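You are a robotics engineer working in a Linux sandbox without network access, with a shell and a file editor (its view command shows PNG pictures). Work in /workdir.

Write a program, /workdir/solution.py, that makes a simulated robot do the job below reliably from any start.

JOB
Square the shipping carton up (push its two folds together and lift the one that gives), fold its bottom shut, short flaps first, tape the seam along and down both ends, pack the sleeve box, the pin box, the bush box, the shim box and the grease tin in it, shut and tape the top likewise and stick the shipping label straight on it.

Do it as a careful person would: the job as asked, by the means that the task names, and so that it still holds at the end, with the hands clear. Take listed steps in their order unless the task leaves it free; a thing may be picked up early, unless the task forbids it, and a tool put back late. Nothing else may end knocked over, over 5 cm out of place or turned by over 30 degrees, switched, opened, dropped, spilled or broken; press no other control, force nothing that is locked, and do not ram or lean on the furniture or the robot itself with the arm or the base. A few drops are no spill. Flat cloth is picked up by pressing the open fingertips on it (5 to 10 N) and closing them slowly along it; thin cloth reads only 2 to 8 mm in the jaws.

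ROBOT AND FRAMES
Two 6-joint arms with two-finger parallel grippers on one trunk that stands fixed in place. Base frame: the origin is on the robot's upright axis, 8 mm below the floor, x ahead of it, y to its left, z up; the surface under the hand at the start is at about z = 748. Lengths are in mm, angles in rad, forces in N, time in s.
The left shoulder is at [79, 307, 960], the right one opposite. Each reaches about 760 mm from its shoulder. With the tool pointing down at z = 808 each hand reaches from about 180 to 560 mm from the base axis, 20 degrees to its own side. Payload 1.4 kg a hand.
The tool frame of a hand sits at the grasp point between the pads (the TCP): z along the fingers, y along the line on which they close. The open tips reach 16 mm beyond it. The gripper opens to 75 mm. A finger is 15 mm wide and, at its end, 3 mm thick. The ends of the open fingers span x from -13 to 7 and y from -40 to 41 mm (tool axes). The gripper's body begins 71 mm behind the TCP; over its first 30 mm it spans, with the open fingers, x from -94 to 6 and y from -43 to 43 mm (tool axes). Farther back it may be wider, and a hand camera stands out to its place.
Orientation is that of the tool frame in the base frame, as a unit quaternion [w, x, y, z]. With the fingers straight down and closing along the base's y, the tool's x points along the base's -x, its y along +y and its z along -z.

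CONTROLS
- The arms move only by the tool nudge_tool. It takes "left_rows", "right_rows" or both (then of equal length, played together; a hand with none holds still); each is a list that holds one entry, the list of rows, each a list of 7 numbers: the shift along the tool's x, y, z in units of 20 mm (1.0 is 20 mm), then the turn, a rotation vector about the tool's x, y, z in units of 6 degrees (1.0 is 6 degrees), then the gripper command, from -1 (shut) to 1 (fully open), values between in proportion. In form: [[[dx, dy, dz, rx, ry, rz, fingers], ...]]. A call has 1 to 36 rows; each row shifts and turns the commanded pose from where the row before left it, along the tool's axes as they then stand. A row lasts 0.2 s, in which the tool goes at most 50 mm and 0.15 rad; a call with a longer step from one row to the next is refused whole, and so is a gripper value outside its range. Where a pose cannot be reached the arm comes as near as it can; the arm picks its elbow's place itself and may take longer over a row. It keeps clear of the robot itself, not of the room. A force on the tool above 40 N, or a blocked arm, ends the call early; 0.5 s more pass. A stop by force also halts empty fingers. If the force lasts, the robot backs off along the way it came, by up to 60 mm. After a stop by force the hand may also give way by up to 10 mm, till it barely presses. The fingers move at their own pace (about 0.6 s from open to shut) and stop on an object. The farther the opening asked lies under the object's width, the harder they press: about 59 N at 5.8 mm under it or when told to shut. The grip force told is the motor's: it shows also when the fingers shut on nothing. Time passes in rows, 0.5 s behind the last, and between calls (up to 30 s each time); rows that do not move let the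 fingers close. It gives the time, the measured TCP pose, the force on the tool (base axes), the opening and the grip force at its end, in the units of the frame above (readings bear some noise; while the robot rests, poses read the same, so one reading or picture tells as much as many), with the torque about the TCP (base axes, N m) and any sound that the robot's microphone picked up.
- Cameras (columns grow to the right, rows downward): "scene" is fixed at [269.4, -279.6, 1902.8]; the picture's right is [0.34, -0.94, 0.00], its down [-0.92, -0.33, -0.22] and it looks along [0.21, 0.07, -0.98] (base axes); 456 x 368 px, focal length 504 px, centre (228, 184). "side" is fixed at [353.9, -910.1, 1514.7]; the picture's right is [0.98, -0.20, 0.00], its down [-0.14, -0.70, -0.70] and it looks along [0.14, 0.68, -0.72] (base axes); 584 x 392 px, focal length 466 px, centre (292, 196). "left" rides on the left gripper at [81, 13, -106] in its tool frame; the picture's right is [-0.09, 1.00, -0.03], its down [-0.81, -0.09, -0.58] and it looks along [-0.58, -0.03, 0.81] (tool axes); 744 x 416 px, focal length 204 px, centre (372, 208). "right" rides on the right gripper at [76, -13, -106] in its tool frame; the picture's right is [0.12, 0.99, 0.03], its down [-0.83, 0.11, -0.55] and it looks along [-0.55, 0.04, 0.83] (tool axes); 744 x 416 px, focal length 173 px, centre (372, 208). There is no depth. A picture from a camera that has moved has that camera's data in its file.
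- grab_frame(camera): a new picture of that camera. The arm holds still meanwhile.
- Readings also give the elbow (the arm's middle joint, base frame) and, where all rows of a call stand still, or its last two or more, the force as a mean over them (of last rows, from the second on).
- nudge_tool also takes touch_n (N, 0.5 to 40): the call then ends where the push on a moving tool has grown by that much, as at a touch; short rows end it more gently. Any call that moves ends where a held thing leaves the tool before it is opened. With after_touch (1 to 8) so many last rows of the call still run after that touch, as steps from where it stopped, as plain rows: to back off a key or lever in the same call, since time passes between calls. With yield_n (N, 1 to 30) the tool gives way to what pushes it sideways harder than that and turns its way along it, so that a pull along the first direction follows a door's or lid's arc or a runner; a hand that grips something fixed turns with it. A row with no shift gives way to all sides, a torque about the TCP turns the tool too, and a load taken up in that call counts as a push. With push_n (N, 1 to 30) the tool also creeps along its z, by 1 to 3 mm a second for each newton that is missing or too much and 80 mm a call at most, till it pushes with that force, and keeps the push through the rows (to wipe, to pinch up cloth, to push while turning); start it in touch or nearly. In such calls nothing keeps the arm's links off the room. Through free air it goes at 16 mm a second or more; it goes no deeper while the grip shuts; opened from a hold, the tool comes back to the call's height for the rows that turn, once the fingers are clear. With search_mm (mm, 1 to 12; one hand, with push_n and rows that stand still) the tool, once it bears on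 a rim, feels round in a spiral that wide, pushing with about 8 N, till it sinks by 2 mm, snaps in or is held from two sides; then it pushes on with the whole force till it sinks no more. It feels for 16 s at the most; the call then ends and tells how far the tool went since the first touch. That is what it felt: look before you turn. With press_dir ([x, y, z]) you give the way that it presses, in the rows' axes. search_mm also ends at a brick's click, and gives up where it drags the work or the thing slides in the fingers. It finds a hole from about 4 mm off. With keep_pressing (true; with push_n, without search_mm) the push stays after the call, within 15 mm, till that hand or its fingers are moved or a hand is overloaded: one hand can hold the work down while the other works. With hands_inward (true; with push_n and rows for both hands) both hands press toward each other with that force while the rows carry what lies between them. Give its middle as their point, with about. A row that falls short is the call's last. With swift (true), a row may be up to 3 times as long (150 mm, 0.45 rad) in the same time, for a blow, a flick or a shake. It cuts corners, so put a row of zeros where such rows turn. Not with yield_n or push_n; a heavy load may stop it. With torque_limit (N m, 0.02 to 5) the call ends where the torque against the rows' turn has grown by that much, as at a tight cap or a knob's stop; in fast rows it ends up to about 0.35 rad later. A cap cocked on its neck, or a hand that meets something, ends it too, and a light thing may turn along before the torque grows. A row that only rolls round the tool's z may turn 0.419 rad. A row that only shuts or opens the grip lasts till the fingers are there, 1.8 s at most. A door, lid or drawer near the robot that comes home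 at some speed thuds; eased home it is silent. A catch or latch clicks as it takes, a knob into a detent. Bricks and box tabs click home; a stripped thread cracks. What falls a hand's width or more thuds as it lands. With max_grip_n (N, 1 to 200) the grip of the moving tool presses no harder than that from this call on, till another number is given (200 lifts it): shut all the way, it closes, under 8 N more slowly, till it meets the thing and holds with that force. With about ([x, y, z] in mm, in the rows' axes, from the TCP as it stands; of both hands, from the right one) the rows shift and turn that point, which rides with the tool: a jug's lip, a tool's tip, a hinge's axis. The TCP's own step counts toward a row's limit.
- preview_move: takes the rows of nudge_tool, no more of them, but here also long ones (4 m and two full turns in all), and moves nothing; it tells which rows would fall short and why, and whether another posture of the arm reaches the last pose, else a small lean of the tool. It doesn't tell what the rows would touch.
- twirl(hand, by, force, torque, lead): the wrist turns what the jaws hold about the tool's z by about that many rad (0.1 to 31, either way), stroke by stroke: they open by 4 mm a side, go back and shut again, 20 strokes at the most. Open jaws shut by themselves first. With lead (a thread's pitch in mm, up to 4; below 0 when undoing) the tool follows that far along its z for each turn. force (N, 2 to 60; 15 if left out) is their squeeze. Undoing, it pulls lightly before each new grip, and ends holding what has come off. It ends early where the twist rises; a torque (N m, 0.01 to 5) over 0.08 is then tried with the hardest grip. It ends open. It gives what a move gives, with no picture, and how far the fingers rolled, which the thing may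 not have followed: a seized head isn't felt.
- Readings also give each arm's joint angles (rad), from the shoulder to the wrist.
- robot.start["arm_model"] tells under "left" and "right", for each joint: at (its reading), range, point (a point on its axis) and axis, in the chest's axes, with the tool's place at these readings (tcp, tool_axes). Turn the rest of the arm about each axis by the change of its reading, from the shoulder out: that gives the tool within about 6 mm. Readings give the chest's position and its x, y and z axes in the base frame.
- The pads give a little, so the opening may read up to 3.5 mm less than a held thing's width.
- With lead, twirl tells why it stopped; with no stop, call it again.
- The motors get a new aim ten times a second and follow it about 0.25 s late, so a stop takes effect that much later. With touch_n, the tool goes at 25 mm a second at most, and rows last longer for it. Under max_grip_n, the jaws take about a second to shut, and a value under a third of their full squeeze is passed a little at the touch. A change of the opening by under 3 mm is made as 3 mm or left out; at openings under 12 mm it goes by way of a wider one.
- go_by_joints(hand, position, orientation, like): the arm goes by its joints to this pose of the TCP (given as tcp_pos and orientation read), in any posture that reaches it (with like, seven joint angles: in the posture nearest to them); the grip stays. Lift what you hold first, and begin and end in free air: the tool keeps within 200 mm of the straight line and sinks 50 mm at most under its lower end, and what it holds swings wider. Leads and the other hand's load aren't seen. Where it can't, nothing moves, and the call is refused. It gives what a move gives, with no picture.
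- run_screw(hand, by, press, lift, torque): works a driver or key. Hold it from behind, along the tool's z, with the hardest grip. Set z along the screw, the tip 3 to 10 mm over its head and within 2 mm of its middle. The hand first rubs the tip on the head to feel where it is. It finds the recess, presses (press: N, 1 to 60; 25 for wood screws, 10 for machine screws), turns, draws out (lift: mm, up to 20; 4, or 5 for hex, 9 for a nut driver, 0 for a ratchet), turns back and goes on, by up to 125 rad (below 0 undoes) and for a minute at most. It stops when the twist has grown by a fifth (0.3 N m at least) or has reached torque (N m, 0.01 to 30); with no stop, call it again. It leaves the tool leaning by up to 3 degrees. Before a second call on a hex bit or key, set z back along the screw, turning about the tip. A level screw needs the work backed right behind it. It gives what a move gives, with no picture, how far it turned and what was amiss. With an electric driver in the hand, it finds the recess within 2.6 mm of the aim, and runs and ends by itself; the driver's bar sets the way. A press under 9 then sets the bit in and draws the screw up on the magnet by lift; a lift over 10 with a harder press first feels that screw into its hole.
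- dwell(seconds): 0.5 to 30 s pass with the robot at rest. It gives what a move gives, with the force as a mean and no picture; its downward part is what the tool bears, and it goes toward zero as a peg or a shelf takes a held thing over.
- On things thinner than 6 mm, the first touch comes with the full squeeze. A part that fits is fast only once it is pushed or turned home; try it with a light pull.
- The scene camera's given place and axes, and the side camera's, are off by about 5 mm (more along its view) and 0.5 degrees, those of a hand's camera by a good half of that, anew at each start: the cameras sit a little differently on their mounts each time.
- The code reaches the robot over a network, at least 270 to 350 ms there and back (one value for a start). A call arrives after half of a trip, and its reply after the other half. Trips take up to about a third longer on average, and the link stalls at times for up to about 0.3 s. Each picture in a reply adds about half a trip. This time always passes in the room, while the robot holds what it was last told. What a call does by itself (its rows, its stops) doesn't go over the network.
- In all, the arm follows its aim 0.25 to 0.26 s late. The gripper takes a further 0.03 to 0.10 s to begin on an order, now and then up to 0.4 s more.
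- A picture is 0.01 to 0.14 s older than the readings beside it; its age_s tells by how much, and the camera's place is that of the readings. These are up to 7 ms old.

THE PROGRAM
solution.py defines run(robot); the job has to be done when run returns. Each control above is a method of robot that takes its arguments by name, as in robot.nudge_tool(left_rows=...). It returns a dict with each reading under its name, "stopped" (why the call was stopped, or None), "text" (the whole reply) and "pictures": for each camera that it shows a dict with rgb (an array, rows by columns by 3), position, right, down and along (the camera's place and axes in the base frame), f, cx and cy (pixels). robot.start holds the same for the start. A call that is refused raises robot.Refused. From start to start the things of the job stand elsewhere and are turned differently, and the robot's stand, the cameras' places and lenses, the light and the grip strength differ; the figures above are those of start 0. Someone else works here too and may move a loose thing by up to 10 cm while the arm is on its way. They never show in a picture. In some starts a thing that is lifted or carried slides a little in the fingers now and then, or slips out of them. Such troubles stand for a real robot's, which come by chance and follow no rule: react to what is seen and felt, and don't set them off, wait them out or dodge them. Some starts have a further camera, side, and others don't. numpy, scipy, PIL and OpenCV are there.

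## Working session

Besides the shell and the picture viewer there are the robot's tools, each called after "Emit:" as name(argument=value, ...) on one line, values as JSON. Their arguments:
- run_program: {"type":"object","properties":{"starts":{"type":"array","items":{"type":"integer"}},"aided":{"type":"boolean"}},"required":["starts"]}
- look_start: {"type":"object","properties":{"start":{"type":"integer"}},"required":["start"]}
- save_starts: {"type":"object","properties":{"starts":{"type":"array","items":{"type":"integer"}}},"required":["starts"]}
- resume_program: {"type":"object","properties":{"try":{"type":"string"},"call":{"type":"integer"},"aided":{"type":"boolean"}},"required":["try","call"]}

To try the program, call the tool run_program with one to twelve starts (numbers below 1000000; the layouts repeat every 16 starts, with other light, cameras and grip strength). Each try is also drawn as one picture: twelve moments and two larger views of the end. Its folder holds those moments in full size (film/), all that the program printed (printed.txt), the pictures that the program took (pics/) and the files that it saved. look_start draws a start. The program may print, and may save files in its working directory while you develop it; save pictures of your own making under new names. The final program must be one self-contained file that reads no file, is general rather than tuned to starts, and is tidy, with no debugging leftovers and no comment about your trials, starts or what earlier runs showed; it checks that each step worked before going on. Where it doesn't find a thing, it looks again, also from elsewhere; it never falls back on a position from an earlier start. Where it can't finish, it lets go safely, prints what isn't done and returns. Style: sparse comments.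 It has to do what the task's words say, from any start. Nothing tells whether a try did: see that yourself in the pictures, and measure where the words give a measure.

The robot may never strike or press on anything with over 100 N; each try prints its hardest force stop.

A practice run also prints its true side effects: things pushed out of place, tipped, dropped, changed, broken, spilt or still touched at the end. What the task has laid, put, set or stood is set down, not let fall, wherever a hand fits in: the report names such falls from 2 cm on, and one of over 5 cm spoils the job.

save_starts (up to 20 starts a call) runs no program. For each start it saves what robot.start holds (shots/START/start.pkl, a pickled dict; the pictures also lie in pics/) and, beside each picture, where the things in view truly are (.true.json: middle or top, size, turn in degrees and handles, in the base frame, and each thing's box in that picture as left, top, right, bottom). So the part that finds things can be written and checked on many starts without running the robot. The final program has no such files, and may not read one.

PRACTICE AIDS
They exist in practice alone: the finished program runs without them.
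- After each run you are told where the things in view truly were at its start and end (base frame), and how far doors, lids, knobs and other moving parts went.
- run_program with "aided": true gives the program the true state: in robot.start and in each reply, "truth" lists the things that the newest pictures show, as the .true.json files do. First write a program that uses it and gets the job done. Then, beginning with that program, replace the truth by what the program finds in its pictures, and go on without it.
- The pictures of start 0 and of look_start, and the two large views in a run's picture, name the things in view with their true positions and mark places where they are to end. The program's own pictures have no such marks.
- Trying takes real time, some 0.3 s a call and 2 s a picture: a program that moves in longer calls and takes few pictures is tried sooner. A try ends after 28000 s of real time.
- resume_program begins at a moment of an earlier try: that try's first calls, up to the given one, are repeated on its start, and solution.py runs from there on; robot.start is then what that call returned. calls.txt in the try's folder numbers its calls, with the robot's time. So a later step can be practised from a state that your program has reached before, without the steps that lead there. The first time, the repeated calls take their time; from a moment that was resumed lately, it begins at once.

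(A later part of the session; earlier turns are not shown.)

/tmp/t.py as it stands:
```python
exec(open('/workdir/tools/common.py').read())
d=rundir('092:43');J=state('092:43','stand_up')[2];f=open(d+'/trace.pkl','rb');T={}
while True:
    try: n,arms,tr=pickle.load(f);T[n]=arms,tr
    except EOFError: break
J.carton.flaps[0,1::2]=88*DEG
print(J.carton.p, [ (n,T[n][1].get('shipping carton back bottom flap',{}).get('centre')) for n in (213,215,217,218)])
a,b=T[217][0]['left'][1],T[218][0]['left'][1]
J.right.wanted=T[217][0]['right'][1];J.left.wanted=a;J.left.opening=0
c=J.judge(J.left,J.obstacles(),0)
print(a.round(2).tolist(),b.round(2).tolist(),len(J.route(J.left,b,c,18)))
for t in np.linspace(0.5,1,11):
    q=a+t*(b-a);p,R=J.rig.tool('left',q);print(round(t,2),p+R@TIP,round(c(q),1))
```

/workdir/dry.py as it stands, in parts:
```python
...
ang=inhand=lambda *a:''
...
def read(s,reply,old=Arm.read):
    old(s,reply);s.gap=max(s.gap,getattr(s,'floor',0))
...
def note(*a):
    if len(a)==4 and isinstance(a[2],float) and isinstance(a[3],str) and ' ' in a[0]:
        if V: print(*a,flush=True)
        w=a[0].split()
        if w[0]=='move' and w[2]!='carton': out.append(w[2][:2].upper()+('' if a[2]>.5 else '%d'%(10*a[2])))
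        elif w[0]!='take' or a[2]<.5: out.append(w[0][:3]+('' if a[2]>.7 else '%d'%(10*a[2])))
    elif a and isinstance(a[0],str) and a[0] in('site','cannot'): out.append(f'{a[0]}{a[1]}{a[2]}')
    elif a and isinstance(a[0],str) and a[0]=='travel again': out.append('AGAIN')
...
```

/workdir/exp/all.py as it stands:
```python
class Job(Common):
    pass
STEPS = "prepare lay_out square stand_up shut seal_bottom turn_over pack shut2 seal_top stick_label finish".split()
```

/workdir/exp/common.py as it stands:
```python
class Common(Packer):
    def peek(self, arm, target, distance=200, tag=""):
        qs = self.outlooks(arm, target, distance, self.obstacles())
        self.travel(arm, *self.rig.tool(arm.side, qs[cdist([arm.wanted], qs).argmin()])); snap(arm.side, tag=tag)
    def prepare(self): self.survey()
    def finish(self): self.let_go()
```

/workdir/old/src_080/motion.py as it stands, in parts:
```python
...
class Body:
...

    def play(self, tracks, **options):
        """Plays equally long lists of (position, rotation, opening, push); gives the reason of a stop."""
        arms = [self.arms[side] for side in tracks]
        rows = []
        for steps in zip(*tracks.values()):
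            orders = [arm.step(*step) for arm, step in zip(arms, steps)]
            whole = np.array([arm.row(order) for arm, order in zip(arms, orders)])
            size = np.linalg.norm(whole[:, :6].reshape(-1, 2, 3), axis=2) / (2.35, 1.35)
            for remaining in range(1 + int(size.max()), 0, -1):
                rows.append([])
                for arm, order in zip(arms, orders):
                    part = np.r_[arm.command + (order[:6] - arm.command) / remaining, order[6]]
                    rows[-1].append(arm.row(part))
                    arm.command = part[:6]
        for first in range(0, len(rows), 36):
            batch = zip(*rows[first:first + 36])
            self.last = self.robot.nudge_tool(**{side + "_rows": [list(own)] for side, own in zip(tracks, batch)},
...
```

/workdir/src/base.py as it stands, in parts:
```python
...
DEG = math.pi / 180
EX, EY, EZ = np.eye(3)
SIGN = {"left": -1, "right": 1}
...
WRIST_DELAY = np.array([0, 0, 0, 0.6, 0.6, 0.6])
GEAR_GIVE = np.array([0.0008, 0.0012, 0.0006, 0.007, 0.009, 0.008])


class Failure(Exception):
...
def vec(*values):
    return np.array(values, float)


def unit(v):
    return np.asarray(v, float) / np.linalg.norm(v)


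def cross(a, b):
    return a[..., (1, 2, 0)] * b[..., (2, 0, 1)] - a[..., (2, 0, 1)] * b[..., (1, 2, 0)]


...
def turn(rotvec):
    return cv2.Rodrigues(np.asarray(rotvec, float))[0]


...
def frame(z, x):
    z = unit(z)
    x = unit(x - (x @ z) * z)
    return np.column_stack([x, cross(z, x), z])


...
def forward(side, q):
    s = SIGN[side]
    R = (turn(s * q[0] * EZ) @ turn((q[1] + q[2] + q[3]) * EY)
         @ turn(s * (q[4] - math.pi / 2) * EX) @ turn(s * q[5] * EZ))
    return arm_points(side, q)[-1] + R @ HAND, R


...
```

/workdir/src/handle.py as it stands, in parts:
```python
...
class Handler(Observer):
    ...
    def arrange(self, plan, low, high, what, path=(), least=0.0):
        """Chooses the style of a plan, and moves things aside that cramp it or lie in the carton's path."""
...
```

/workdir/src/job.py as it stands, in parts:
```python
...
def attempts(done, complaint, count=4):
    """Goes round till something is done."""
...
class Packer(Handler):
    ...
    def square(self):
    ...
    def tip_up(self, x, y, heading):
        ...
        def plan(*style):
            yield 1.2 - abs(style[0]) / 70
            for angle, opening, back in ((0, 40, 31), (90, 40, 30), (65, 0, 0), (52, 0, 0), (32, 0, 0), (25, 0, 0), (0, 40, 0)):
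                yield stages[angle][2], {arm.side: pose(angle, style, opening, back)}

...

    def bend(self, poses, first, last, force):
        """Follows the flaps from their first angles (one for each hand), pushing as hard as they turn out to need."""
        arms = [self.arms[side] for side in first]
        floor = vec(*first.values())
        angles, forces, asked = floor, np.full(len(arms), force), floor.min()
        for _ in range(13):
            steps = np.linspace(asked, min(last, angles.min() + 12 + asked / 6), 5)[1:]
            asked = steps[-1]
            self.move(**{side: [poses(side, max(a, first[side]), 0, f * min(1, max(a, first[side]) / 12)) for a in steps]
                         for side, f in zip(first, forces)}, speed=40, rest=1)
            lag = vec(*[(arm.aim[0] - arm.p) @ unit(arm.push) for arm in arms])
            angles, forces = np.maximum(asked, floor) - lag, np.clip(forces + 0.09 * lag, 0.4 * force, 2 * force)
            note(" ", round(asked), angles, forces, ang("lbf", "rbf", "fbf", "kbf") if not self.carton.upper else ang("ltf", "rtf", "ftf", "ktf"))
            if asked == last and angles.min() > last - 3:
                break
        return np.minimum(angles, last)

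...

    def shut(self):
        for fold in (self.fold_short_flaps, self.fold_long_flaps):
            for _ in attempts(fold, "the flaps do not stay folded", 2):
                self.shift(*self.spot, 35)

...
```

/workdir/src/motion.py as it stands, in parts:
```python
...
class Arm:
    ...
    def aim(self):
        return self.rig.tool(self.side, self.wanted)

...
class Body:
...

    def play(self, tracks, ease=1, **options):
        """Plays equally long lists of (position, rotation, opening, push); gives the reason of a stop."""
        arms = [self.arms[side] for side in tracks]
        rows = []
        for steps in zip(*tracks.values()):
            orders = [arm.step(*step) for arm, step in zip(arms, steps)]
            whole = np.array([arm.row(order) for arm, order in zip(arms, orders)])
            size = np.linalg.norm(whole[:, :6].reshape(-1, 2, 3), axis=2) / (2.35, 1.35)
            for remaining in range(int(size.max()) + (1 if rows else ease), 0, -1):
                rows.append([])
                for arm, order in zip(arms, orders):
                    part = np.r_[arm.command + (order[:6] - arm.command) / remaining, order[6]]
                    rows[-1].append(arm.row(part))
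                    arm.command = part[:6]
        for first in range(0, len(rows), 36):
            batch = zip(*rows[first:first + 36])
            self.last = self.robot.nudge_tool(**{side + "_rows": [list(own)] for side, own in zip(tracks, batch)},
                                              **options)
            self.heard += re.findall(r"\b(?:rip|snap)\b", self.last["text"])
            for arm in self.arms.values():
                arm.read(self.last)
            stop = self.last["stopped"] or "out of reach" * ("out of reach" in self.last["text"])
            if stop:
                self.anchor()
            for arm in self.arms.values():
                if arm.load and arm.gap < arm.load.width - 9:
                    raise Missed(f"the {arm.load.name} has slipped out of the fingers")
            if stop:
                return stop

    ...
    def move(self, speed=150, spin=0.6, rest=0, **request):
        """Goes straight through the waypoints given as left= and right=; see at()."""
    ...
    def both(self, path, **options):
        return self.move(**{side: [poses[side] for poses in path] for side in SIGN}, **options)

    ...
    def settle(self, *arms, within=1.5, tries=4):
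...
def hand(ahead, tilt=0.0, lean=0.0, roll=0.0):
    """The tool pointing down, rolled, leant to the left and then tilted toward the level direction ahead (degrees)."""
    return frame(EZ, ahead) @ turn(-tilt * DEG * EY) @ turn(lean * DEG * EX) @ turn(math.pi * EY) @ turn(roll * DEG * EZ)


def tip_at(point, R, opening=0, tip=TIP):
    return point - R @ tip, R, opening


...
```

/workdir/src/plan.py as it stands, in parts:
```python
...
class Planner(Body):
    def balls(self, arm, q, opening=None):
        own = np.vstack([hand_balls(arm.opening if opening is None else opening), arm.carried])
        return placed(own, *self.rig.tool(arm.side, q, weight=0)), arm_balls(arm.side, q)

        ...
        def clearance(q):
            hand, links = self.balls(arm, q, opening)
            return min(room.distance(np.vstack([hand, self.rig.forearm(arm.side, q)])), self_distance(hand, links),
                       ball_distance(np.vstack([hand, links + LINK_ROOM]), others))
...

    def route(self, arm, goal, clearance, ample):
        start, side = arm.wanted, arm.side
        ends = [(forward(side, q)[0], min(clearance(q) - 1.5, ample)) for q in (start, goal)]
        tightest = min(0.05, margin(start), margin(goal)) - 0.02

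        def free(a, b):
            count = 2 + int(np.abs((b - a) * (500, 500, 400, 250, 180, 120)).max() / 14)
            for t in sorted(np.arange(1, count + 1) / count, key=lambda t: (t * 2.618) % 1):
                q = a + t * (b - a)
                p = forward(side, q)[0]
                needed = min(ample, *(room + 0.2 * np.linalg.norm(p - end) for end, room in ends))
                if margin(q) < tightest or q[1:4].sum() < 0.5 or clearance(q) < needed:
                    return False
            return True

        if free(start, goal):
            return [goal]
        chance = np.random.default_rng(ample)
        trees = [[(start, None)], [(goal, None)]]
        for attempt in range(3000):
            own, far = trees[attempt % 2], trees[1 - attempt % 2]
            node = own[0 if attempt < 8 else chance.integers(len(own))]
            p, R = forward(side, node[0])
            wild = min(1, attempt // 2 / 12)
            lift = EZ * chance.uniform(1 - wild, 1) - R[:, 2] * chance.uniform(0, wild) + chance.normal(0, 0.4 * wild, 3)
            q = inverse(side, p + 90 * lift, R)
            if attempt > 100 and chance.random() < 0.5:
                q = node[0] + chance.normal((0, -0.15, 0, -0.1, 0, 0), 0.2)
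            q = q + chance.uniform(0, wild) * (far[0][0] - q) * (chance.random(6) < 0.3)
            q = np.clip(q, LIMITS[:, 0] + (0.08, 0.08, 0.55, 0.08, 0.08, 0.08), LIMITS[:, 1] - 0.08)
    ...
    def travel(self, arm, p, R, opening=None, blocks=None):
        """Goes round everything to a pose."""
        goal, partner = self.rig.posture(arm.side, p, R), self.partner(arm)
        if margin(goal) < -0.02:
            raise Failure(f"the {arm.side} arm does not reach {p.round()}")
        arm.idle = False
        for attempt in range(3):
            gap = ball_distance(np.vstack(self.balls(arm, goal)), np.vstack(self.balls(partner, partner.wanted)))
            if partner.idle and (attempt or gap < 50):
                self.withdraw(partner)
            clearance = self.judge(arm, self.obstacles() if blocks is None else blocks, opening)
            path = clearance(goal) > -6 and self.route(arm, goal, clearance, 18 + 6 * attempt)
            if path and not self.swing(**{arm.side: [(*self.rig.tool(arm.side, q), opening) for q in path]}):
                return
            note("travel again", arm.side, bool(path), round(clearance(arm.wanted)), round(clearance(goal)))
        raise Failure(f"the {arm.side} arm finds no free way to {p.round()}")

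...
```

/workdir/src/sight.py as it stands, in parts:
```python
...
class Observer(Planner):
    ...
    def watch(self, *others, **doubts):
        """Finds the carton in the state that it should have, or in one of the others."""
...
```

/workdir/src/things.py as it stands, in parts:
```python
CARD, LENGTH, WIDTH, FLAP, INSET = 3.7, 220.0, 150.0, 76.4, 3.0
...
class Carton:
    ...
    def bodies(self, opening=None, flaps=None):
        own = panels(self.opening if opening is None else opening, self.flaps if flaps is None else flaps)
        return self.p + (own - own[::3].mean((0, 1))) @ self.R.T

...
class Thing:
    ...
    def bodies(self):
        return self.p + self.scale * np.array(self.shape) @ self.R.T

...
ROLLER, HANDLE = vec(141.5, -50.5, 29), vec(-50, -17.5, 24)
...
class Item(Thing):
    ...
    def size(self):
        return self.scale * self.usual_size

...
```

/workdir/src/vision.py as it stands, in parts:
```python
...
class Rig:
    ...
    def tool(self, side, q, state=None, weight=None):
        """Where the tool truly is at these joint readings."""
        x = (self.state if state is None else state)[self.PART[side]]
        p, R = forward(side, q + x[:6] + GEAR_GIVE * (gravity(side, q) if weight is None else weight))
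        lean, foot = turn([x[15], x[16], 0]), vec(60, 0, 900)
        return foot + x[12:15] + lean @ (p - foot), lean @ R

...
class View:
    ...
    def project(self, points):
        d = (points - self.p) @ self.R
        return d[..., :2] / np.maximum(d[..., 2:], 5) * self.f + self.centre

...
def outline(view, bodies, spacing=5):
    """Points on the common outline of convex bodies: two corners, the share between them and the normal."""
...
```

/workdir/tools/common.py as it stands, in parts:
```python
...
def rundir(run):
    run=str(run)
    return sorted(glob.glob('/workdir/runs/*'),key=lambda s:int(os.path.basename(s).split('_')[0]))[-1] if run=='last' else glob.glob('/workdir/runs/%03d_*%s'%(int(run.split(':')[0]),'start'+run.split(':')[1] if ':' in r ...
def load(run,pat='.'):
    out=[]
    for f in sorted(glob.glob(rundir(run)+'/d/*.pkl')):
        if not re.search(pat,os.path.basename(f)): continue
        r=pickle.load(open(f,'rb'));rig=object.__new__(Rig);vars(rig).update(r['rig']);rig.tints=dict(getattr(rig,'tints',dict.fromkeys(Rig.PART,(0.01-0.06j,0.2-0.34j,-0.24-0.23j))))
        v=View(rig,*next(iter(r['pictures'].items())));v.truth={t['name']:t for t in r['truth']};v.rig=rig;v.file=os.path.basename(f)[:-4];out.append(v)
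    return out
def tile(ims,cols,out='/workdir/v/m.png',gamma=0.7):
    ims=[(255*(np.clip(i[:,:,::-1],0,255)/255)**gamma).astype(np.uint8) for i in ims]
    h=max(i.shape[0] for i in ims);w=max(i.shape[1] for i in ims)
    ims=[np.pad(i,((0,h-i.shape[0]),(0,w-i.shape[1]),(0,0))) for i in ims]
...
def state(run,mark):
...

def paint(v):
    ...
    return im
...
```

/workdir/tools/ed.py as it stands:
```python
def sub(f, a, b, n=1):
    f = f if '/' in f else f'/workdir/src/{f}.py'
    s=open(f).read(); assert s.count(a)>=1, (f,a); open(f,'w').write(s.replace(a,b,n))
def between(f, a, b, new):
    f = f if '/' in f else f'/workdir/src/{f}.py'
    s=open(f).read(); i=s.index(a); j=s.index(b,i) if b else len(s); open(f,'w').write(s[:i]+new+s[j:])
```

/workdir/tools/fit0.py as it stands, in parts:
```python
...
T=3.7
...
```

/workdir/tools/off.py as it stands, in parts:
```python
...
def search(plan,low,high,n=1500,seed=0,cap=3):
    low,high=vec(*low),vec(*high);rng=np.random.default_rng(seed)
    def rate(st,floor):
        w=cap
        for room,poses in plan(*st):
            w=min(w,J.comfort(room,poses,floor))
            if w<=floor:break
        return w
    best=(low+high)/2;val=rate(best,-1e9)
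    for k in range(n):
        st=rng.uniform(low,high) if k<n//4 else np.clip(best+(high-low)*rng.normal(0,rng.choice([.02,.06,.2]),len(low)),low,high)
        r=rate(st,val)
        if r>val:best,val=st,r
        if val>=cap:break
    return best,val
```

```bash
cd /workdir && cat tools/common.py | sed -n '/^def state/,/^def [a-z]*(.*$/p' | head -30; sed -n 1,40p dry.py
```

```text
def state(run,mark):
    n,truth,d=pickle.load(open(f'{rundir(run)}/mark_{mark}.pkl','rb'));return n,truth,unpack(d,{})

def paint(v):
#!/usr/bin/env python3
"""dry.py L[/M]... : ideal rehearsal of the whole job on layout L (things) with table pose of layout M; -v verbose"""
exec(open('/workdir/tools/db.py').read())
import traceback
V='-v' in sys.argv
fit=lambda views,shape,guess,*a,**k:(np.array(guess,float),.8)
ang=inhand=lambda *a:''
snap=lambda *a,**k:0;evidence=lambda *a:np.ones(1)
Thing.seek=Carton.seek=lambda *a:.6
class FakeView:
    def __init__(s,rig): s.rig=rig
class P(Packer):
    def prepare(s): pass
    def finish(s): s.let_go()
    def pin_down(s,*a): return super().pin_down(*a[:2],False)
    heard=property(lambda s:11*['rip']+['snap'],lambda s,v:0)
    def view(s,c): return FakeView(s.rig)
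    def take(s,arm,thing,hold):
        arm.floor=thing.width;super().take(arm,thing,hold)
    def put(s,arm,*a):
        super().put(arm,*a);arm.floor=0
exec(open('/workdir/tools/stubs.py').read())
def read(s,reply,old=Arm.read):
    old(s,reply);s.gap=max(s.gap,getattr(s,'floor',0))
Arm.read=read
def check(arm,*a,step=Arm.step):
    o=step(arm,*a);m=margin(arm.wanted)
    if m<0 and step_name not in flagged: flagged.add(step_name);out.append(f'REACH:{step_name}:{arm.side[0]}:'+traceback.extract_stack()[-5].name+np.array2string(arm.wanted,precision=2))
    return o
Arm.step=check
def note(*a):
    if len(a)==4 and isinstance(a[2],float) and isinstance(a[3],str) and ' ' in a[0]:
        if V: print(*a,flush=True)
        w=a[0].split()
        if w[0]=='move' and w[2]!='carton': out.append(w[2][:2].upper()+('' if a[2]>.5 else '%d'%(10*a[2])))
        elif w[0]!='take' or a[2]<.5: out.append(w[0][:3]+('' if a[2]>.7 else '%d'%(10*a[2])))
    elif a and isinstance(a[0],str) and a[0] in('site','cannot'): out.append(f'{a[0]}{a[1]}{a[2]}')
    elif a and isinstance(a[0],str) and a[0]=='travel again': out.append('AGAIN')
if os.environ.get('X'): exec(open(os.environ['X']).read())
import cProfile,pstats;PR=cProfile.Profile()
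```

```bash
cd /workdir && sed -i 's/^J.carton.flaps\[0,1::2\]/J.__class__=Packer;J.carton.flaps[0,1::2]/' /tmp/t.py && python3 /tmp/t.py | tail -12
```

```text
[0.96, 0.47, 0.9, 1.17, 1.5, 0.76] [0.78, 0.82, 0.91, 0.26, 1.42, -0.27] 1
0.5 [ 402.8 -154.  1026.2] 77.2
0.55 [ 414.7 -157.8 1022.7] 65.7
0.6 [ 426.7 -161.2 1019.3] 56.2
0.65 [ 438.7 -164.4 1016.1] 48.9
0.7 [ 450.7 -167.3 1013. ] 45.1
0.75 [ 462.7 -169.9 1010.1] 37.6
0.8 [ 474.6 -172.2 1007.3] 29.3
0.85 [ 486.4 -174.1 1004.7] 24.3
0.9 [ 498.1 -175.8 1002.3] 22.2
0.95 [ 509.7 -177.2 1000.1] 25.0
1.0 [ 521.2 -178.2  998.1] 27.5
```

```bash
cd /workdir && cat > /tmp/e.py <<'EOF'
exec(open('/workdir/tools/ed.py').read())
sub('motion','def play(self, tracks, ease=1, **options):','def play(self, tracks, **options):')
sub('motion','for remaining in range(int(size.max()) + (1 if rows else ease), 0, -1):','for remaining in range(1 + int(size.max()), 0, -1):')
sub('plan','*self.rig.tool(arm.side, q, weight=0))','*self.rig.tool(arm.side, q, weight=USUAL_WEIGHT))')
sub('base','''0.009, 0.008])
''','''0.009, 0.008])
USUAL_WEIGHT = np.array([0, 6.0, 5.0, 0.7, 0, 0])
''')
sub('plan','''    def route(self, arm, goal, clearance, ample):
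        start, side = arm.wanted, arm.side
        ends = [(forward(side, q)[0], min(clearance(q) - 1.5, ample)) for q in (start, goal)]
''','''    def route(self, arm, goal, clearance, seed):
        """Postures that lead to the goal with ample clearance, or with less where there is no such way."""
        start, side, ample = arm.wanted, arm.side, 32
        ends = [(forward(side, q)[0], clearance(q) - 1.5) for q in (start, goal)]
''')
sub('plan','default_rng(ample)','default_rng(seed)')
sub('plan','''        for attempt in range(3000):
''','''        for attempt in range(3000):
            ample = max(15, 32 - attempt / 20)
''')
sub('plan','clearance, 18 + 6 * attempt)','clearance, attempt)')
sub('job','yield 1.2 - abs(style[0]) / 70','yield 0.97 - abs(style[0] - 3) / 45')
sub('job','''    def bend(self''','''    def true_up(self, beyond):
        """Pushes the standing carton's two sharper edges together, till it is so many degrees past square."""
        carton, skew = self.carton, np.sign(90 * DEG - self.carton.opening)

        def corner(opening):
            point = carton.R @ (LENGTH * EX + skew * WIDTH * vec(math.cos(opening), 0, math.sin(opening))) / 2
            return point * np.sign(point @ carton.seam)

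        edge = corner(carton.opening)
        out, way = unit(edge), np.linalg.norm(edge) - np.linalg.norm(corner((90 + skew * beyond) * DEG))

        def hands(style, depth, force=0):
            return {side: (*tip_at(carton.p + 25 * EZ + s * (edge - (depth + 9) * out),
                                   hand(turn(heading * DEG * EZ) @ (-s * out), tilt, 0, 180 * (flip > 0)), 30), -s * force * out)
                    for (side, s), (heading, tilt, flip) in zip(SIGN.items(), np.reshape(style, (2, 3)))}

        def plan(*style):
            yield carton.bodies(), hands(style, -35)
            yield carton.bodies(), hands(style, -5)
            yield (), hands(style, way, 4)

        style, force = self.arrange(plan, (-20, 25, -1) * 2, (20, 75, 1) * 2, "true the carton up"), 1.5
        for side, arm in self.arms.items():
            self.travel(arm, *hands(style, -35)[side][:3])
        self.move(**hands(style, 0), speed=30)
        for share in (0.3, 0.6, 1, 1, 1):
            self.move(**hands(style, share * way, force), speed=20, rest=1)
            lag = np.mean([(arm.aim[0] - arm.p) @ unit(arm.push) for arm in self.arms.values()])
            note("  true", round(share * way, 1), round(force, 1), round(lag, 1), ang("w"))
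            force = np.clip(force + 0.12 * lag, 0.5, 6)
        self.both([hands(style, way), hands(style, -35)], speed=30)
        self.left.idle = self.right.idle = True
        before, carton.opening = copy.copy(carton), 90 * DEG
        carton.R = turn(cross(unit(corner(90 * DEG)), out)) @ carton.R
        self.watch(before, opening=0.1)

    def bend(self''')
sub('job','''    def shut(self):
''','''    def shut(self):
        for attempt in attempts(lambda: abs(self.carton.opening / DEG - 90) < 4.5, "the carton does not stay square"):
            self.true_up(5 + 5 * attempt)
''')
EOF
python3 /tmp/e.py; cat > exp/t1.py <<'EOF'
class Job(Common):
    pass
STEPS = "prepare lay_out square stand_up shut".split()
EOF
./build.py exp/t1.py 92:41 stand_up; OMP_NUM_THREADS=1 ./dry.py 92:41:stand_up -v --to=shut 2>&1 | tail -6 | cut -c1-220
```

```text
resume try 092_start41 call 184
true the carton up [ 11.7  72.3  -0.3 -18.2  25.   -0.2] -1.25 -1.25 1r ball[-13, 20, -15]@[485, -292, 926] | -1.04 0r ball[-62, 25, -54]@[489, -291, 983] | -1.04 0r strain
92:41:stand_up tru-12 FAIL shut: there is no room to true the carton up 0c 0s cpu5
```

```bash
cd /workdir && cat > /tmp/e.py <<'EOF'
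exec(open('/workdir/tools/ed.py').read())
between('job','''        def hands(style, depth, force=0):
            return {side: (*tip_at(carton.p + 25''','''        def plan(*style):
            yield carton.bodies(), hands(style, -35)''','''        def fork(s, depth, force, tilt, lean, roll):
            R = hand(carton.ahead, tilt, s * lean, -s * roll)
            span = abs(R[:, 1] @ cross(EZ, out))
            return *tip_at(carton.p + 35 * EZ + s * (edge - (depth + 18 * span - 5) * out), R, 36), -s * force * out

        def hands(style, depth, force=0):
            return {"left": fork(-1, depth, force, *style[:3]), "right": fork(1, depth, force, *style[3:])}

''')
sub('job','''            yield carton.bodies(), hands(style, -35)
''','''            for _, R, *_ in hands(style, 0).values():
                yield 1.3 * abs(R[:, 1] @ cross(EZ, out)) - 1.5 * abs(R[:, 1] @ out) - 0.2
            yield carton.bodies(), hands(style, -35)
''')
sub('job','(-20, 25, -1) * 2, (20, 75, 1) * 2','(-30, 10, -110) * 2, (70, 75, 130) * 2')
EOF
python3 /tmp/e.py; OMP_NUM_THREADS=1 ./dry.py 92:41:stand_up -v --to=shut 2>&1 | tail -6 | cut -c1-220
```

```text
true the carton up [ 61.4  64.1   6.9  15.2  32.1 -65.6] 0.75 
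fold the flaps [ 0.  13.1 23.4 84.8  7.  22.3 91.5] 0.51 0.51 1l ball[-85, -34, -81]@[360, -148, 979] | 0.52 3l J3 | 0.53 3 arms
fold the flaps [19.  41.2 48.  56.9  6.2 56.3  1.6] 0.76 
92:41:stand_up tru fol5 fol 40c 105s cpu5
```

```bash
cd /workdir && ./build.py exp/t1.py 92:41 stand_up
```

```text
resume try 092_start41 call 184
```

Emit:
resume_program(try="092_start41", call=184, aided=true)

```text
start 41: the program ran to its end; ended at 590 s after 52 calls; force stops 0; side effects: none; picture: runs/094_start41/film.png
truly, at the start (base frame, mm): shipping carton middle [510.0, -198.0, 742.0], turned -76.0 degrees; sleeve box middle [391.0, 7.0, 754.0], turned 149.0 degrees; shipping carton inside top [470.0, -209.0, 819.0], turned -76.0 degrees; pin box middle [339.0, 101.0, 754.0], turned -10.0 degrees; bush box middle [364.0, 198.0, 756.0], turned 12.0 degrees; shim box middle [470.0, 105.0, 753.0], turned -93.0 degrees; grease tin middle [489.0, -14.0, 756.0], turned -78.0 degrees; shipping label middle [579.0, 40.0, 816.0], turned -74.0 degrees; shipping carton left bottom flap middle [422.0, -184.0, 749.0], turned to 0.0 degrees (shut 90.0, open 0.0); shipping carton front bottom flap middle [427.0, -219.0, 742.0], turned to 0.0 degrees (shut 90.0, open 0.0); shipping carton left wall middle [502.0, -164.0, 749.0], turned to 2.0 degrees (shut 90.0, open 0.0); label feeder middle [604.0, 47.0, 778.0], turned -74.0 degrees; shipping carton back bottom flap middle [463.0, -365.0, 751.0], turned to 0.0 degrees (shut 90.0, open 0.0); shipping carton left top flap middle [582.0, -144.0, 749.0], turned to 0.0 degrees (shut 90.0, open 0.0); shipping carton right bottom flap middle [475.0, -398.0, 745.0], turned to -0.0 degrees (shut 90.0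, open 0.0); shipping carton front top flap middle [594.0, -177.0, 742.0], turned to 0.0 degrees (shut 90.0, open 0.0)
truly, at the end (base frame, mm): shipping carton middle [352.0, -156.0, 864.0], turned -82.0 degrees; sleeve box middle [391.0, 279.0, 754.0], turned -174.0 degrees; shipping carton inside top [428.0, -144.0, 906.0], turned -82.0 degrees; pin box middle [339.0, 101.0, 754.0], turned -10.0 degrees; bush box middle [364.0, 198.0, 756.0], turned 12.0 degrees; shim box middle [470.0, 105.0, 753.0], turned -93.0 degrees; grease tin middle [487.0, 188.0, 756.0], turned -80.0 degrees; shipping label middle [579.0, 40.0, 816.0], turned -75.0 degrees; shipping carton left bottom flap middle [411.0, -64.0, 947.0], turned to -0.2 degrees (shut 90.0, open 0.0); shipping carton right bottom flap middle [442.0, -286.0, 947.0], turned to -0.0 degrees (shut 90.0, open 0.0); shipping carton front bottom flap middle [352.0, -156.0, 951.0], turned to -0.0 degrees (shut 90.0, open 0.0); shipping carton back bottom flap middle [500.0, -194.0, 951.0], turned to 1.2 degrees (shut 90.0, open 0.0); shipping carton left wall middle [411.0, -64.0, 864.0], turned to 66.4 degrees (shut 90.0, open 0.0); shipping carton right wall middle [442.0, -286.0, 864.0], turned to 66.4 degrees (shut 90.0, open 0.0); shipping carton back wall middle [501.0, -194.0, 864.0], turned to 113.6 degrees (shut 90.0, open 0.0); shipping carton left top flap middle [411.0, -64.0, 782.0], turned to -0.9 degrees (shut 90.0, open 0.0)
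truly, parts that move: shipping carton left bottom flap turns from 90 (shut) to 0 (open) degrees: 0 at the start, -0.2 to 0.1 on the way, -0.2 at the end; shipping carton front bottom flap turns from 90 (shut) to 0 (open) degrees: 0 at the start, 0 to 0 on the way, -0 at the end; shipping carton left wall turns from 90 (shut) to 0 (open) degrees: 2 at the start, 2 to 135 on the way, 66.4 at the end; shipping carton back bottom flap turns from 90 (shut) to 0 (open) degrees: 0 at the start, -0.8 to 3.4 on the way, 1.2 at the end; shipping carton left top flap turns from 90 (shut) to 0 (open) degrees: 0 at the start, -0.9 to 1.5 on the way, -0.9 at the end; shipping carton right bottom flap turns from 90 (shut) to 0 (open) degrees: -0 at the start, -0 to -0 on the way, -0 at the end; shipping carton front top flap turns from 90 (shut) to 0 (open) degrees: 0 at the start, 0 to 1.9 on the way, 1 at the end; shipping carton back wall turns from 90 (shut) to 0 (open) degrees: 178 at the start, 45 to 178 on the way, 113.6 at the end
```

```bash
cd /workdir && ./lg | cut -c1-150 | head -50
```

```text
#### 094_start41
true the carton up [ 61.4  64.1   6.9  15.2  32.1 -65.6] 0.75 
  true 4.4 1.5 -1.3 w=93.1 in [426, -173, 906, -84] tilt 90
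  true 8.7 1.3 -1.4 w=98.4 in [427, -179, 906, -86] tilt 90
  true 14.6 1.2 -0.2 w=103.6 in [430, -187, 906, -87] tilt 90
  true 14.6 1.2 -0.2 w=103.6 in [430, -187, 906, -87] tilt 90
  true 14.6 1.1 -0.2 w=103.6 in [430, -187, 906, -87] tilt 90
watch [ 416.5 -174.9  867.5] [0.2 3.7] -0.8 99.3 [-0. -1.  3.  1.] [0.91, 0.88, 0.88] w=98.5 in [428, -179, 906, -85] tilt 90
true the carton up [ -7.6  41.8 -53.2  36.6  52.4  33.3] 0.96 
  true 6.3 1.5 -2.8 w=83.6 in [427, -162, 906, -83] tilt 90
  true 12.5 1.2 -0.8 w=78.6 in [428, -155, 906, -82] tilt 90
  true 20.9 1.1 -0.4 w=69.2 in [429, -144, 906, -81] tilt 90
  true 20.9 1.0 -0.6 w=69.0 in [429, -143, 906, -81] tilt 90
  true 20.9 0.9 -0.6 w=69.0 in [429, -143, 906, -81] tilt 90
watch [ 417.4 -178.4  867.5] [ 0.8 -3.6] 0.7 68.9 [-0. -1.  3.  1.] [0.82, 0.78, 0.79] w=68.9 in [429, -143, 906, -81] tilt 90
true the carton up [ 58.2  61.4  21.2  18.7  34.2 -67.4] 0.8 
  true 11.4 1.5 -1.4 w=87.1 in [426, -166, 906, -87] tilt 90
  true 22.7 1.3 -0.9 w=100.0 in [427, -183, 906, -90] tilt 90
  true 37.9 1.2 0.5 w=115.2 in [434, -202, 906, -93] tilt 90
  true 37.9 1.3 0.2 w=115.7 in [435, -203, 906, -93] tilt 90
  true 37.9 1.3 0.2 w=115.8 in [435, -203, 906, -93] tilt 90
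watch [ 416.8 -176.1  867.5] [-0.5  2.3] 0.9 99.0 [-0. -1.  3.  1.] [0.88, 0.85, 0.85] w=98.1 in [428, -180, 906, -88] tilt 90
true the carton up [  4.3  36.8 -53.3  63.8  49.8  10.5] 0.84 
  true 9.8 1.5 -1.6 w=83.0 in [426, -164, 906, -84] tilt 90
  true 19.5 1.3 -1.1 w=72.6 in [428, -149, 906, -83] tilt 90
  true 32.5 1.2 -0.4 w=59.4 in [430, -133, 906, -79] tilt 90
  true 32.5 1.1 -0.4 w=59.3 in [430, -133, 906, -79] tilt 90
  true 32.5 1.1 -0.4 w=59.3 in [430, -133, 906, -79] tilt 90
watch [ 416.  -180.8  867.5] [-0.9 -4.7] 3.1 66.4 [-0. -1.  3.  1.] [0.86, 0.84, 0.84] w=66.4 in [428, -144, 906, -82] tilt 90
FAIL shut ['shut:1910', 'attempts:1524'] Failure('the carton does not stay square')
== fail call 236 t 589 
```

```bash
cd /workdir; cat > /tmp/e.py <<'EOF'
exec(open('/workdir/tools/ed.py').read())
between('job','    def true_up(','    def bend(','''    def true_up(self):
        """Pushes the standing carton's two sharper edges together, each between the fingertips of a hand."""
        carton, skew = self.carton, np.sign(90 * DEG - self.carton.opening)

        def corner(opening):
            point = carton.R @ (LENGTH * EX + skew * WIDTH * vec(math.cos(opening), 0, math.sin(opening))) / 2
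            return point * np.sign(point @ carton.seam)

        def fork(s, radius, force, tilt, lean, roll):
            R = hand(carton.ahead, tilt, s * lean, -s * roll)
            span = abs(R[:, 1] @ cross(EZ, out))
            return *tip_at(carton.p + 35 * EZ + s * (radius + 16 - 18 * span) * out, R, 36), -s * force * out

        def hands(style, radius, force=0):
            return {"left": fork(-1, radius, force, *style[:3]), "right": fork(1, radius, force, *style[3:])}

        def plan(*style):
            for _, R, *_ in hands(style, first).values():
                yield 1.3 * abs(R[:, 1] @ cross(EZ, out)) - 1.5 * abs(R[:, 1] @ out) - 0.2
            for blocks, radius in ((carton.bodies(), first + 25), (carton.bodies(), first), ((), last)):
                yield blocks, hands(style, radius)

        out, (first, last) = unit(corner(carton.opening)), np.linalg.norm([corner(carton.opening), corner(90 * DEG)], axis=1)
        style = self.arrange(plan, (-30, 10, -110) * 2, (70, 75, 130) * 2, "true the carton up")
        for side, arm in self.arms.items():
            self.travel(arm, *hands(style, first + 25)[side][:3])
        self.both([hands(style, first), hands(style, last, 1.1)], speed=20, rest=1)
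        self.settle(*self.arms.values(), within=3)
        note("  true", ang("w"))
        self.both([hands(style, last + 5), hands(style, first + 25)], speed=30)
        self.left.idle = self.right.idle = True
        before, carton.opening = copy.copy(carton), 90 * DEG
        carton.R = turn(cross(unit(corner(90 * DEG)), out)) @ carton.R
        self.watch(before, opening=0.1)

''')
sub('job','''        for attempt in attempts(lambda: abs(self.carton.opening / DEG - 90) < 4.5, "the carton does not stay square"):
            self.true_up(5 + 5 * attempt)
''','''        for _ in attempts(lambda: abs(self.carton.opening / DEG - 90) < 4 or self.carton.upper, "the carton does not stay square"):
            self.true_up()
''')
EOF
python3 /tmp/e.py; ./build.py exp/all.py 92:41 stand_up
```

```text
resume try 092_start41 call 184
```

Emit:
resume_program(try="092_start41", call=184, aided=true)

```text
start 41: the program ran to its end; ended at 2028 s after 685 calls; force stops 0; side effects: none; picture: runs/095_start41/film.png
truly, at the start (base frame, mm): shipping carton middle [510.0, -198.0, 742.0], turned -76.0 degrees; sleeve box middle [391.0, 7.0, 754.0], turned 149.0 degrees; shipping carton inside top [470.0, -209.0, 819.0], turned -76.0 degrees; pin box middle [339.0, 101.0, 754.0], turned -10.0 degrees; bush box middle [364.0, 198.0, 756.0], turned 12.0 degrees; shim box middle [470.0, 105.0, 753.0], turned -93.0 degrees; grease tin middle [489.0, -14.0, 756.0], turned -78.0 degrees; shipping label middle [579.0, 40.0, 816.0], turned -74.0 degrees; shipping carton left bottom flap middle [422.0, -184.0, 749.0], turned to 0.0 degrees (shut 90.0, open 0.0); shipping carton front bottom flap middle [427.0, -219.0, 742.0], turned to 0.0 degrees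 (shut 90.0, open 0.0); shipping carton left wall middle [502.0, -164.0, 749.0], turned to 2.0 degrees (shut 90.0, open 0.0); label feeder middle [604.0, 47.0, 778.0], turned -74.0 degrees; shipping carton back bottom flap middle [463.0, -365.0, 751.0], turned to 0.0 degrees (shut 90.0, open 0.0); shipping carton left top flap middle [582.0, -144.0, 749.0], turned to 0.0 degrees (shut 90.0, open 0.0); shipping carton right bottom flap middle [475.0, -398.0, 745.0], turned to -0.0 degrees (shut 90.0, open 0.0); shipping carton front top flap middle [594.0, -177.0, 742.0], turned to 0.0 degrees (shut 90.0, open 0.0)
truly, at the end (base frame, mm): shipping carton middle [516.0, -155.0, 790.0], turned -49.0 degrees; sleeve box middle [429.0, -171.0, 761.0], turned 130.0 degrees; pin box middle [489.0, -240.0, 761.0], turned -48.0 degrees; bush box middle [418.0, -161.0, 791.0], turned 131.0 degrees; shipping label middle [488.0, -185.0, 841.0], turned -144.0 degrees; shipping carton back top flap middle [430.0, -232.0, 838.0], turned to 90.1 degrees (shut 90.0, open 0.0); shipping carton back wall middle [401.0, -257.0, 790.0], turned to 91.1 degrees (shut 90.0, open 0.0); shipping carton right top flap middle [506.0, -263.0, 835.0], turned to 90.0 degrees (shut 90.0, open 0.0); shipping carton left top flap middle [411.0, -150.0, 835.0], turned to 90.0 degrees (shut 90.0, open 0.0); shipping carton right wall middle [531.0, -291.0, 790.0], turned to 88.9 degrees (shut 90.0, open 0.0); shipping carton back bottom flap middle [430.0, -232.0, 742.0], turned to 90.0 degrees (shut 90.0, open 0.0); shipping carton front top flap middle [487.0, -180.0, 838.0], turned to 90.3 degrees (shut 90.0, open 0.0); shipping carton right bottom flap middle [506.0, -263.0, 746.0], turned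 to 89.7 degrees (shut 90.0, open 0.0); shipping carton left wall middle [386.0, -121.0, 790.0], turned to 88.9 degrees (shut 90.0, open 0.0); red tape gun middle [563.0, -532.0, 769.0], turned 44.0 degrees; shipping carton left bottom flap middle [411.0, -150.0, 746.0], turned to 89.7 degrees (shut 90.0, open 0.0)
truly, parts that move: shipping carton left bottom flap turns from 90 (shut) to 0 (open) degrees: 0 at the start, -0.2 to 153 on the way, 89.7 at the end; shipping carton front bottom flap turns from 90 (shut) to 0 (open) degrees: 0 at the start, -0.2 to 90.4 on the way, 90 at the end; shipping carton left wall turns from 90 (shut) to 0 (open) degrees: 2 at the start, 2 to 92.4 on the way, 88.9 at the end; shipping carton back bottom flap turns from 90 (shut) to 0 (open) degrees: 0 at the start, -0.3 to 90.4 on the way, 90 at the end; shipping carton left top flap turns from 90 (shut) to 0 (open) degrees: 0 at the start, -5.2 to 106.1 on the way, 90 at the end; shipping carton right bottom flap turns from 90 (shut) to 0 (open) degrees: -0 at the start, -0 to 151.5 on the way, 89.7 at the end; shipping carton front top flap turns from 90 (shut) to 0 (open) degrees: 0 at the start, -0.4 to 90.3 on the way, 90.3 at the end; shipping carton right wall turns from 90 (shut) to 0 (open) degrees: 81.1 at the start, 81.1 to 92.4 on the way, 88.9 at the end
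```

```bash
cd /workdir && ./lg | cut -c1-150 | head -6; ./ls_ | cut -c1-900
```

```text
#### 095_start41
true the carton up [ 56.1  48.2  42.3  12.4  18.  -61.8] 0.91 
  true w=87.3 in [421, -169, 906, -81] tilt 90
watch [ 411.  -179.3  867.5] [-5.3 -0.7] 2.9 87.7 [-0. -1.  3.  1.] [0.91, 0.88, 0.88] w=87.3 in [421, -169, 906, -81] tilt 90
fold the flaps [ 0.  14.5 23.9 84.6  8.6 23.6 82.8] 0.55 0.55 1l ball[-4, -12, -44]@[377, -87, 917] | 0.55 1r ball[-4, -12, -44]@[425, -277, 922] | 0.
  12 [12.4 13.6] [3.8 3.7] lbf=15.5 rbf=15.0 fbf=-0.0 kbf=1.3 in [422, -169, 906, -81] tilt 90

#### 095_start41 shut@237 seal_bottom@335.............(snap) turn_over@387 MISSED the shim box has turned in the fingers MISSED the shim box has turned in the fingers MISSED the shim box has turned in the fingers SHORT 636  row 4 (row 4: the arm would meet the robot's body; short by 7.0 mm and 0.07 rad) SHORT 639  row 2 (row 2: the arm would meet the robot's body; short by 4.0 mm and 0.0 rad) MISSED the shim box has turned in the fingers pack@696 shut2@746 seal_top@825................(snap) stick_label@865 finish@869 
```

```bash
cd /workdir && ./lg 095 41 | awk '/pack the shim/{f=1} /== pack/{f=0} f' | grep -v "hover\|down" | cut -c1-125 | head -70; ./lg 095 41 | awk '/== seal_top/{f=1} f' | cut -c1-200
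```

```text
pack the shim box [30.  -0.4 -0.2  5.3  5.6] 0.48 0.48 6r ball[-82, 35, -62]@[476, -259, 898] | 0.84 5r ball[88, -14, -120]@[
move the shim box [  48.    51.1   -0.  -114.5    8.7   32.7  -36.8] 0.89 
  took 0.1 [-0.6  0.2 -0.9] [ 7.7 -6.1 10. ] tilt 0
  seat [-3.3 -3.1  1.5] 0.85
  put [1.1 0.4 1.6]
take the shim box [0.] 1.0 
  took 0.1 [-0.8 -0.2 -3.5] [ 1.4 -4.1 11.7] tilt 0
  seat [ 1.2 10.2 14.7] 0.64
move the shim box [ 19.2 180.   -0.1 -58.4  71.8 -31.2] 0.67 
  seat [  0.4  -3.5 -14.2] 0.88
  put [-2.   3.   5.5]
MISSED the shim box has turned in the fingers
  shim box [292.8 185.2  88.5] 0.63 0.83 0.998
pack the shim box [30.  -0.1 -0.2  8.7 13.3] 0.48 0.48 6r ball[88, -14, -120]@[373, -108, 864] | 0.90 0 value | 1.02 5r ball[
take the shim box [0.] 1.0 
  took -1.6 [ 1.3 -0.5 -2.2] [ 3.   0.8 10.3] tilt 0
  seat [ 1.9  6.2 15.7] 0.59
move the shim box [12.7  4.5  1.  -3.7 -6.4  7.4] 0.54 -5.33 5r ball[-16, -13, 25]@[303, 197, 743] | 0.54 3 value | 0.61 4r J
  seat [  1.5  -4.  -14.3] 0.92
  put [-1.3  2.8  4.7]
MISSED the shim box has turned in the fingers
  shim box [290.2 179.6  95.2] 0.59 0.81 0.970
pack the shim box [30.  -0.4 -0.2 12.   7.4] 0.48 0.48 6r ball[88, -14, -120]@[373, -108, 863] | 0.89 1 value | 0.90 0 value
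take the shim box [0.] 1.0 
  took -0.4 [ 1.2 -0.8 -2. ] [ 4.6  0.3 11.2] tilt 0
  seat [ 1.1  8.7 15.9] 0.63
move the shim box [ 9.9  0.  -0.1  0.   1.6 -4.1] 0.56 -6.36 5r ball[-16, -13, 24]@[305, 196, 740] | 0.56 3 value | 0.61 1 va
  seat [  1.1  -3.7 -15.1] 0.89
  put [0.3 2.8 6.9]
MISSED the shim box has turned in the fingers
  shim box [293.1 181.1  90.5] 0.60 0.84 0.998
pack the shim box [30.  -0.1 -0.2  8.7 13.3] 0.48 0.48 6r ball[88, -14, -120]@[373, -108, 864] | 0.90 0 value | 1.02 5r ball[
take the shim box [0.] 1.0 
  took -1.6 [ 1.3 -0.5 -1.8] [ 2.9  1.  10.9] tilt 0
  seat [-1.2  5.2 19.2] 0.63
move the shim box [-18.4  78.5  -1.4  -0.4 -19.1 -87.4] 0.2 -5.18 5r ball[-16, -13, 25]@[313, 151, 743] | 0.20 3 value | 0.30
  seat [  2.2  -5.7 -16.6] 0.88
SHORT 636  row 4 (row 4: the arm would meet the robot's body; short by 7.0 mm and 0.07 rad)
SHORT 639  row 2 (row 2: the arm would meet the robot's body; short by 4.0 mm and 0.0 rad)
  put [0.  0.1 0. ]
MISSED the shim box has turned in the fingers
  shim box [301.2 173.4   2.1] 0.53 0.78 0.981
pack the shim box [30.  -0.1 -0.2 10.9 13.3] 0.48 0.48 6r ball[-82, 36, -62]@[477, -259, 898] | 0.90 0 value | 1.00 1 value
move the shim box [ 7.7  0.   0.   0.  50.6 79.1 -8.2] 0.92 
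  took -0.9 [-1.3  0.6 -1. ] [4.8 3.9 9.1] tilt 0
  seat [ 1.6 -4.1 -2.1] 0.85
  put [ 1.2 -0.5 -1.1]
take the shim box [0.] 1.0 
  took -0.9 [2.2 1.7 1.4] [2.8 3.3 9.8] tilt 0
  seat [3.8 3.2 0.4] 0.7
  put [ 1.3 -0.1  1.9]
  packed 0.67
watch [ 412.8 -182.5  793.9] [-0.3 -0.1] -0.3 88.7 [ 0.  2.  0. -1.] [0.81, 0.78] w=88.5 in  tilt 90
== seal_top call 825 t 1919 ................(snap)
  label [570.6  30.9 -75.6] 0.29 0.97 1.000
stick the label on [ 77.6 -13.7  -0.2   0.   35.    8. ] 0.77 
  hover 0.9 [-2.  1.  0.]
  bare 0.76 0.3
label 0.8 [   1.7   -0.8 -100.5] 3.3
== stick_label call 865 t 2017 
== finish call 869 t 2028 
```

```bash
cd /workdir && sed -n 1,60p tools/common.py | cut -c1-220; ls runs/095_start41/d | awk -F_ '$1>545 && $1<600' | tr '\n' ' '
```

```text
exec(open('/workdir/src/base.py').read());exec(open('/workdir/src/motion.py').read());exec(open('/workdir/src/vision.py').read());exec(open('/workdir/src/plan.py').read())
import glob,pickle,sys,json,time,os
np.set_printoptions(precision=1,suppress=True,linewidth=200)
exec('T=3.7\n'+'def frame_of'+open('/workdir/tools/fit0.py').read().split('def frame_of')[1].split('if __name__')[0])
note=print
class Bot: pass
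def start(i):
    b=Bot();b.last=pickle.load(open(f'/workdir/shots/{i}/start.pkl','rb'));b.joints=lambda s:np.delete(vec(*b.last[s+'_joint angles']),2)
    b.truth=list({t['name']:t for f in glob.glob(f'/workdir/shots/{i}/pics/*.true.json') for t in json.load(open(f))['things']}.values())
    return b
def overlay(views,bodies,out='/workdir/v/m.png',cols=2,sc=1):
    ims=[]
    for v in views:
        o=cv2.resize(np.clip(v.rgb[:,:,::-1],0,255).astype(np.uint8),None,fx=sc,fy=sc)
        m=outline(v,bodies)
        for x in v.project(between(np.vstack(bodies),m)): cv2.circle(o,tuple(np.round((x+.5)*sc-.5).astype(int)),1,(255,0,0),-1)
        ims.append(o)
    h=max(i.shape[0] for i in ims);w=max(i.shape[1] for i in ims)
    ims=[np.pad(i,((0,h-i.shape[0]),(0,w-i.shape[1]),(0,0))) for i in ims]
    while len(ims)%cols: ims.append(np.zeros_like(ims[0]))
    cv2.imwrite(out,np.vstack([np.hstack(ims[i:i+cols]) for i in range(0,len(ims),cols)]))
import re
for _f in ('things','sight','handle','job'):
    if os.path.exists(f'/workdir/src/{_f}.py'): exec(open(f'/workdir/src/{_f}.py').read())
def rundir(run):
    run=str(run)
    return sorted(glob.glob('/workdir/runs/*'),key=lambda s:int(os.path.basename(s).split('_')[0]))[-1] if run=='last' else glob.glob('/workdir/runs/%03d_*%s'%(int(run.split(':')[0]),'start'+run.split(':')[1] if ':' in r
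def load(run,pat='.'):
    out=[]
    for f in sorted(glob.glob(rundir(run)+'/d/*.pkl')):
        if not re.search(pat,os.path.basename(f)): continue
        r=pickle.load(open(f,'rb'));rig=object.__new__(Rig);vars(rig).update(r['rig']);rig.tints=dict(getattr(rig,'tints',dict.fromkeys(Rig.PART,(0.01-0.06j,0.2-0.34j,-0.24-0.23j))))
        v=View(rig,*next(iter(r['pictures'].items())));v.truth={t['name']:t for t in r['truth']};v.rig=rig;v.file=os.path.basename(f)[:-4];out.append(v)
    return out
def tile(ims,cols,out='/workdir/v/m.png',gamma=0.7):
    ims=[(255*(np.clip(i[:,:,::-1],0,255)/255)**gamma).astype(np.uint8) for i in ims]
    h=max(i.shape[0] for i in ims);w=max(i.shape[1] for i in ims)
    ims=[np.pad(i,((0,h-i.shape[0]),(0,w-i.shape[1]),(0,0))) for i in ims]
    while len(ims)%cols: ims.append(np.zeros_like(ims[0]))
    cv2.imwrite(out,np.vstack([np.hstack(ims[i:i+cols]) for i in range(0,len(ims),cols)]))
def ortho(v,o,R,x0,x1,y0,y1,sc,grid=20):
    X,Y=np.meshgrid(np.arange(x0,x1,1/sc),np.arange(y1,y0,-1/sc))
    im=v.sample(v.project(o+X[...,None]*R[:,0]+Y[...,None]*R[:,1])).astype(np.uint8)
    for x in range(-400,400,grid):
        for y in range(-400,400,grid): cv2.circle(im,(int((x-x0)*sc),int((y1-y)*sc)),2 if x%100==0 and y%100==0 else 1,(255,255,255) if x%100==0 or y==0 else (0,0,255),-1)
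    return im
def unpack(o, memo):
    if isinstance(o, dict) and "__cls__" in o:
        if id(o) not in memo:
            memo[id(o)] = x = object.__new__(globals().get(o["__cls__"],Bot))
            vars(x).update({k: unpack(v, memo) for k, v in o.items() if k != "__cls__"})
        return memo[id(o)]
    if isinstance(o, dict): return {k: unpack(v, memo) for k, v in o.items()}
    if isinstance(o, (list, tuple)): return type(o)(unpack(v, memo) for v in o)
    return o
def state(run,mark):
    n,truth,d=pickle.load(open(f'{rundir(run)}/mark_{mark}.pkl','rb'));return n,truth,unpack(d,{})

def paint(v):
    im=np.zeros(v.rgb.shape)
0548_right.pkl 0550_right.pkl 0560_right.pkl 0563_left.pkl 0566_right.pkl 0574_right.pkl 0576_right.pkl 0586_right.pkl 0589_left.pkl 0592_right.pkl 
```

```bash
cd /workdir && cat > tools/seats.py <<'EOF'
exec(open('/workdir/tools/common.py').read())
note=lambda *a:0
def cases(runs):
    for run in runs:
        J=state(run,sorted(glob.glob(rundir(run)+'/mark_*'),key=os.path.getmtime)[-1].split('mark_')[1][:-4])[2]
        for v in load(run):
            if v.name not in SIGN: continue
            p,R=v.rig.tool(v.name,v.joints)
            for th in (J.gun,*J.items):
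                t=v.truth.get('red tape gun' if th is J.gun else th.name)
                if not t or t.get('tilt',0)>4: continue
                c=vec(*t['centre']);h=29 if th is J.gun else th.size[2]/2
                Rt=turn(t['yaw']*DEG*EZ)
                if c[2]-h-v.rig.table<15 or np.linalg.norm(c-p)>(65 if th is J.gun else 30): continue
                if th is J.gun and (p-c)@Rt[:,0]>0: Rt=Rt@turn(math.pi*EZ)
                if th is not J.gun and th.round: Rt=frame(EZ,cross(R[:,1],EZ))
                A=Rt.T@R
                if th is J.gun: hold=(HANDLE,A)
                else: hold=(((p-c+h*EZ)@Rt)*(1,0,1),A)
                yield run,v,th,p,R,hold
if __name__=='__main__':
    C=[c for c in cases(['095:41']) if c[1].file[:4] in('0548','0550')]
    ims=[]
    for run,v,th,p,R,hold in C:
        im=v.rgb.copy();b=[p+(th.scale*b-hold[0])@hold[1]@R.T for b in th.looks]
        for x in v.project(between(np.vstack(b),outline(v,b))): cv2.circle(im,tuple(np.round(x).astype(int)),1,(255,0,0),-1)
        ims+=[cv2.resize(i[110:330,240:500],None,fx=1.2,fy=1.2) for i in (im,paint(v))]
    tile(ims,4)
EOF
python3 tools/seats.py
```

```text
(no output)
```

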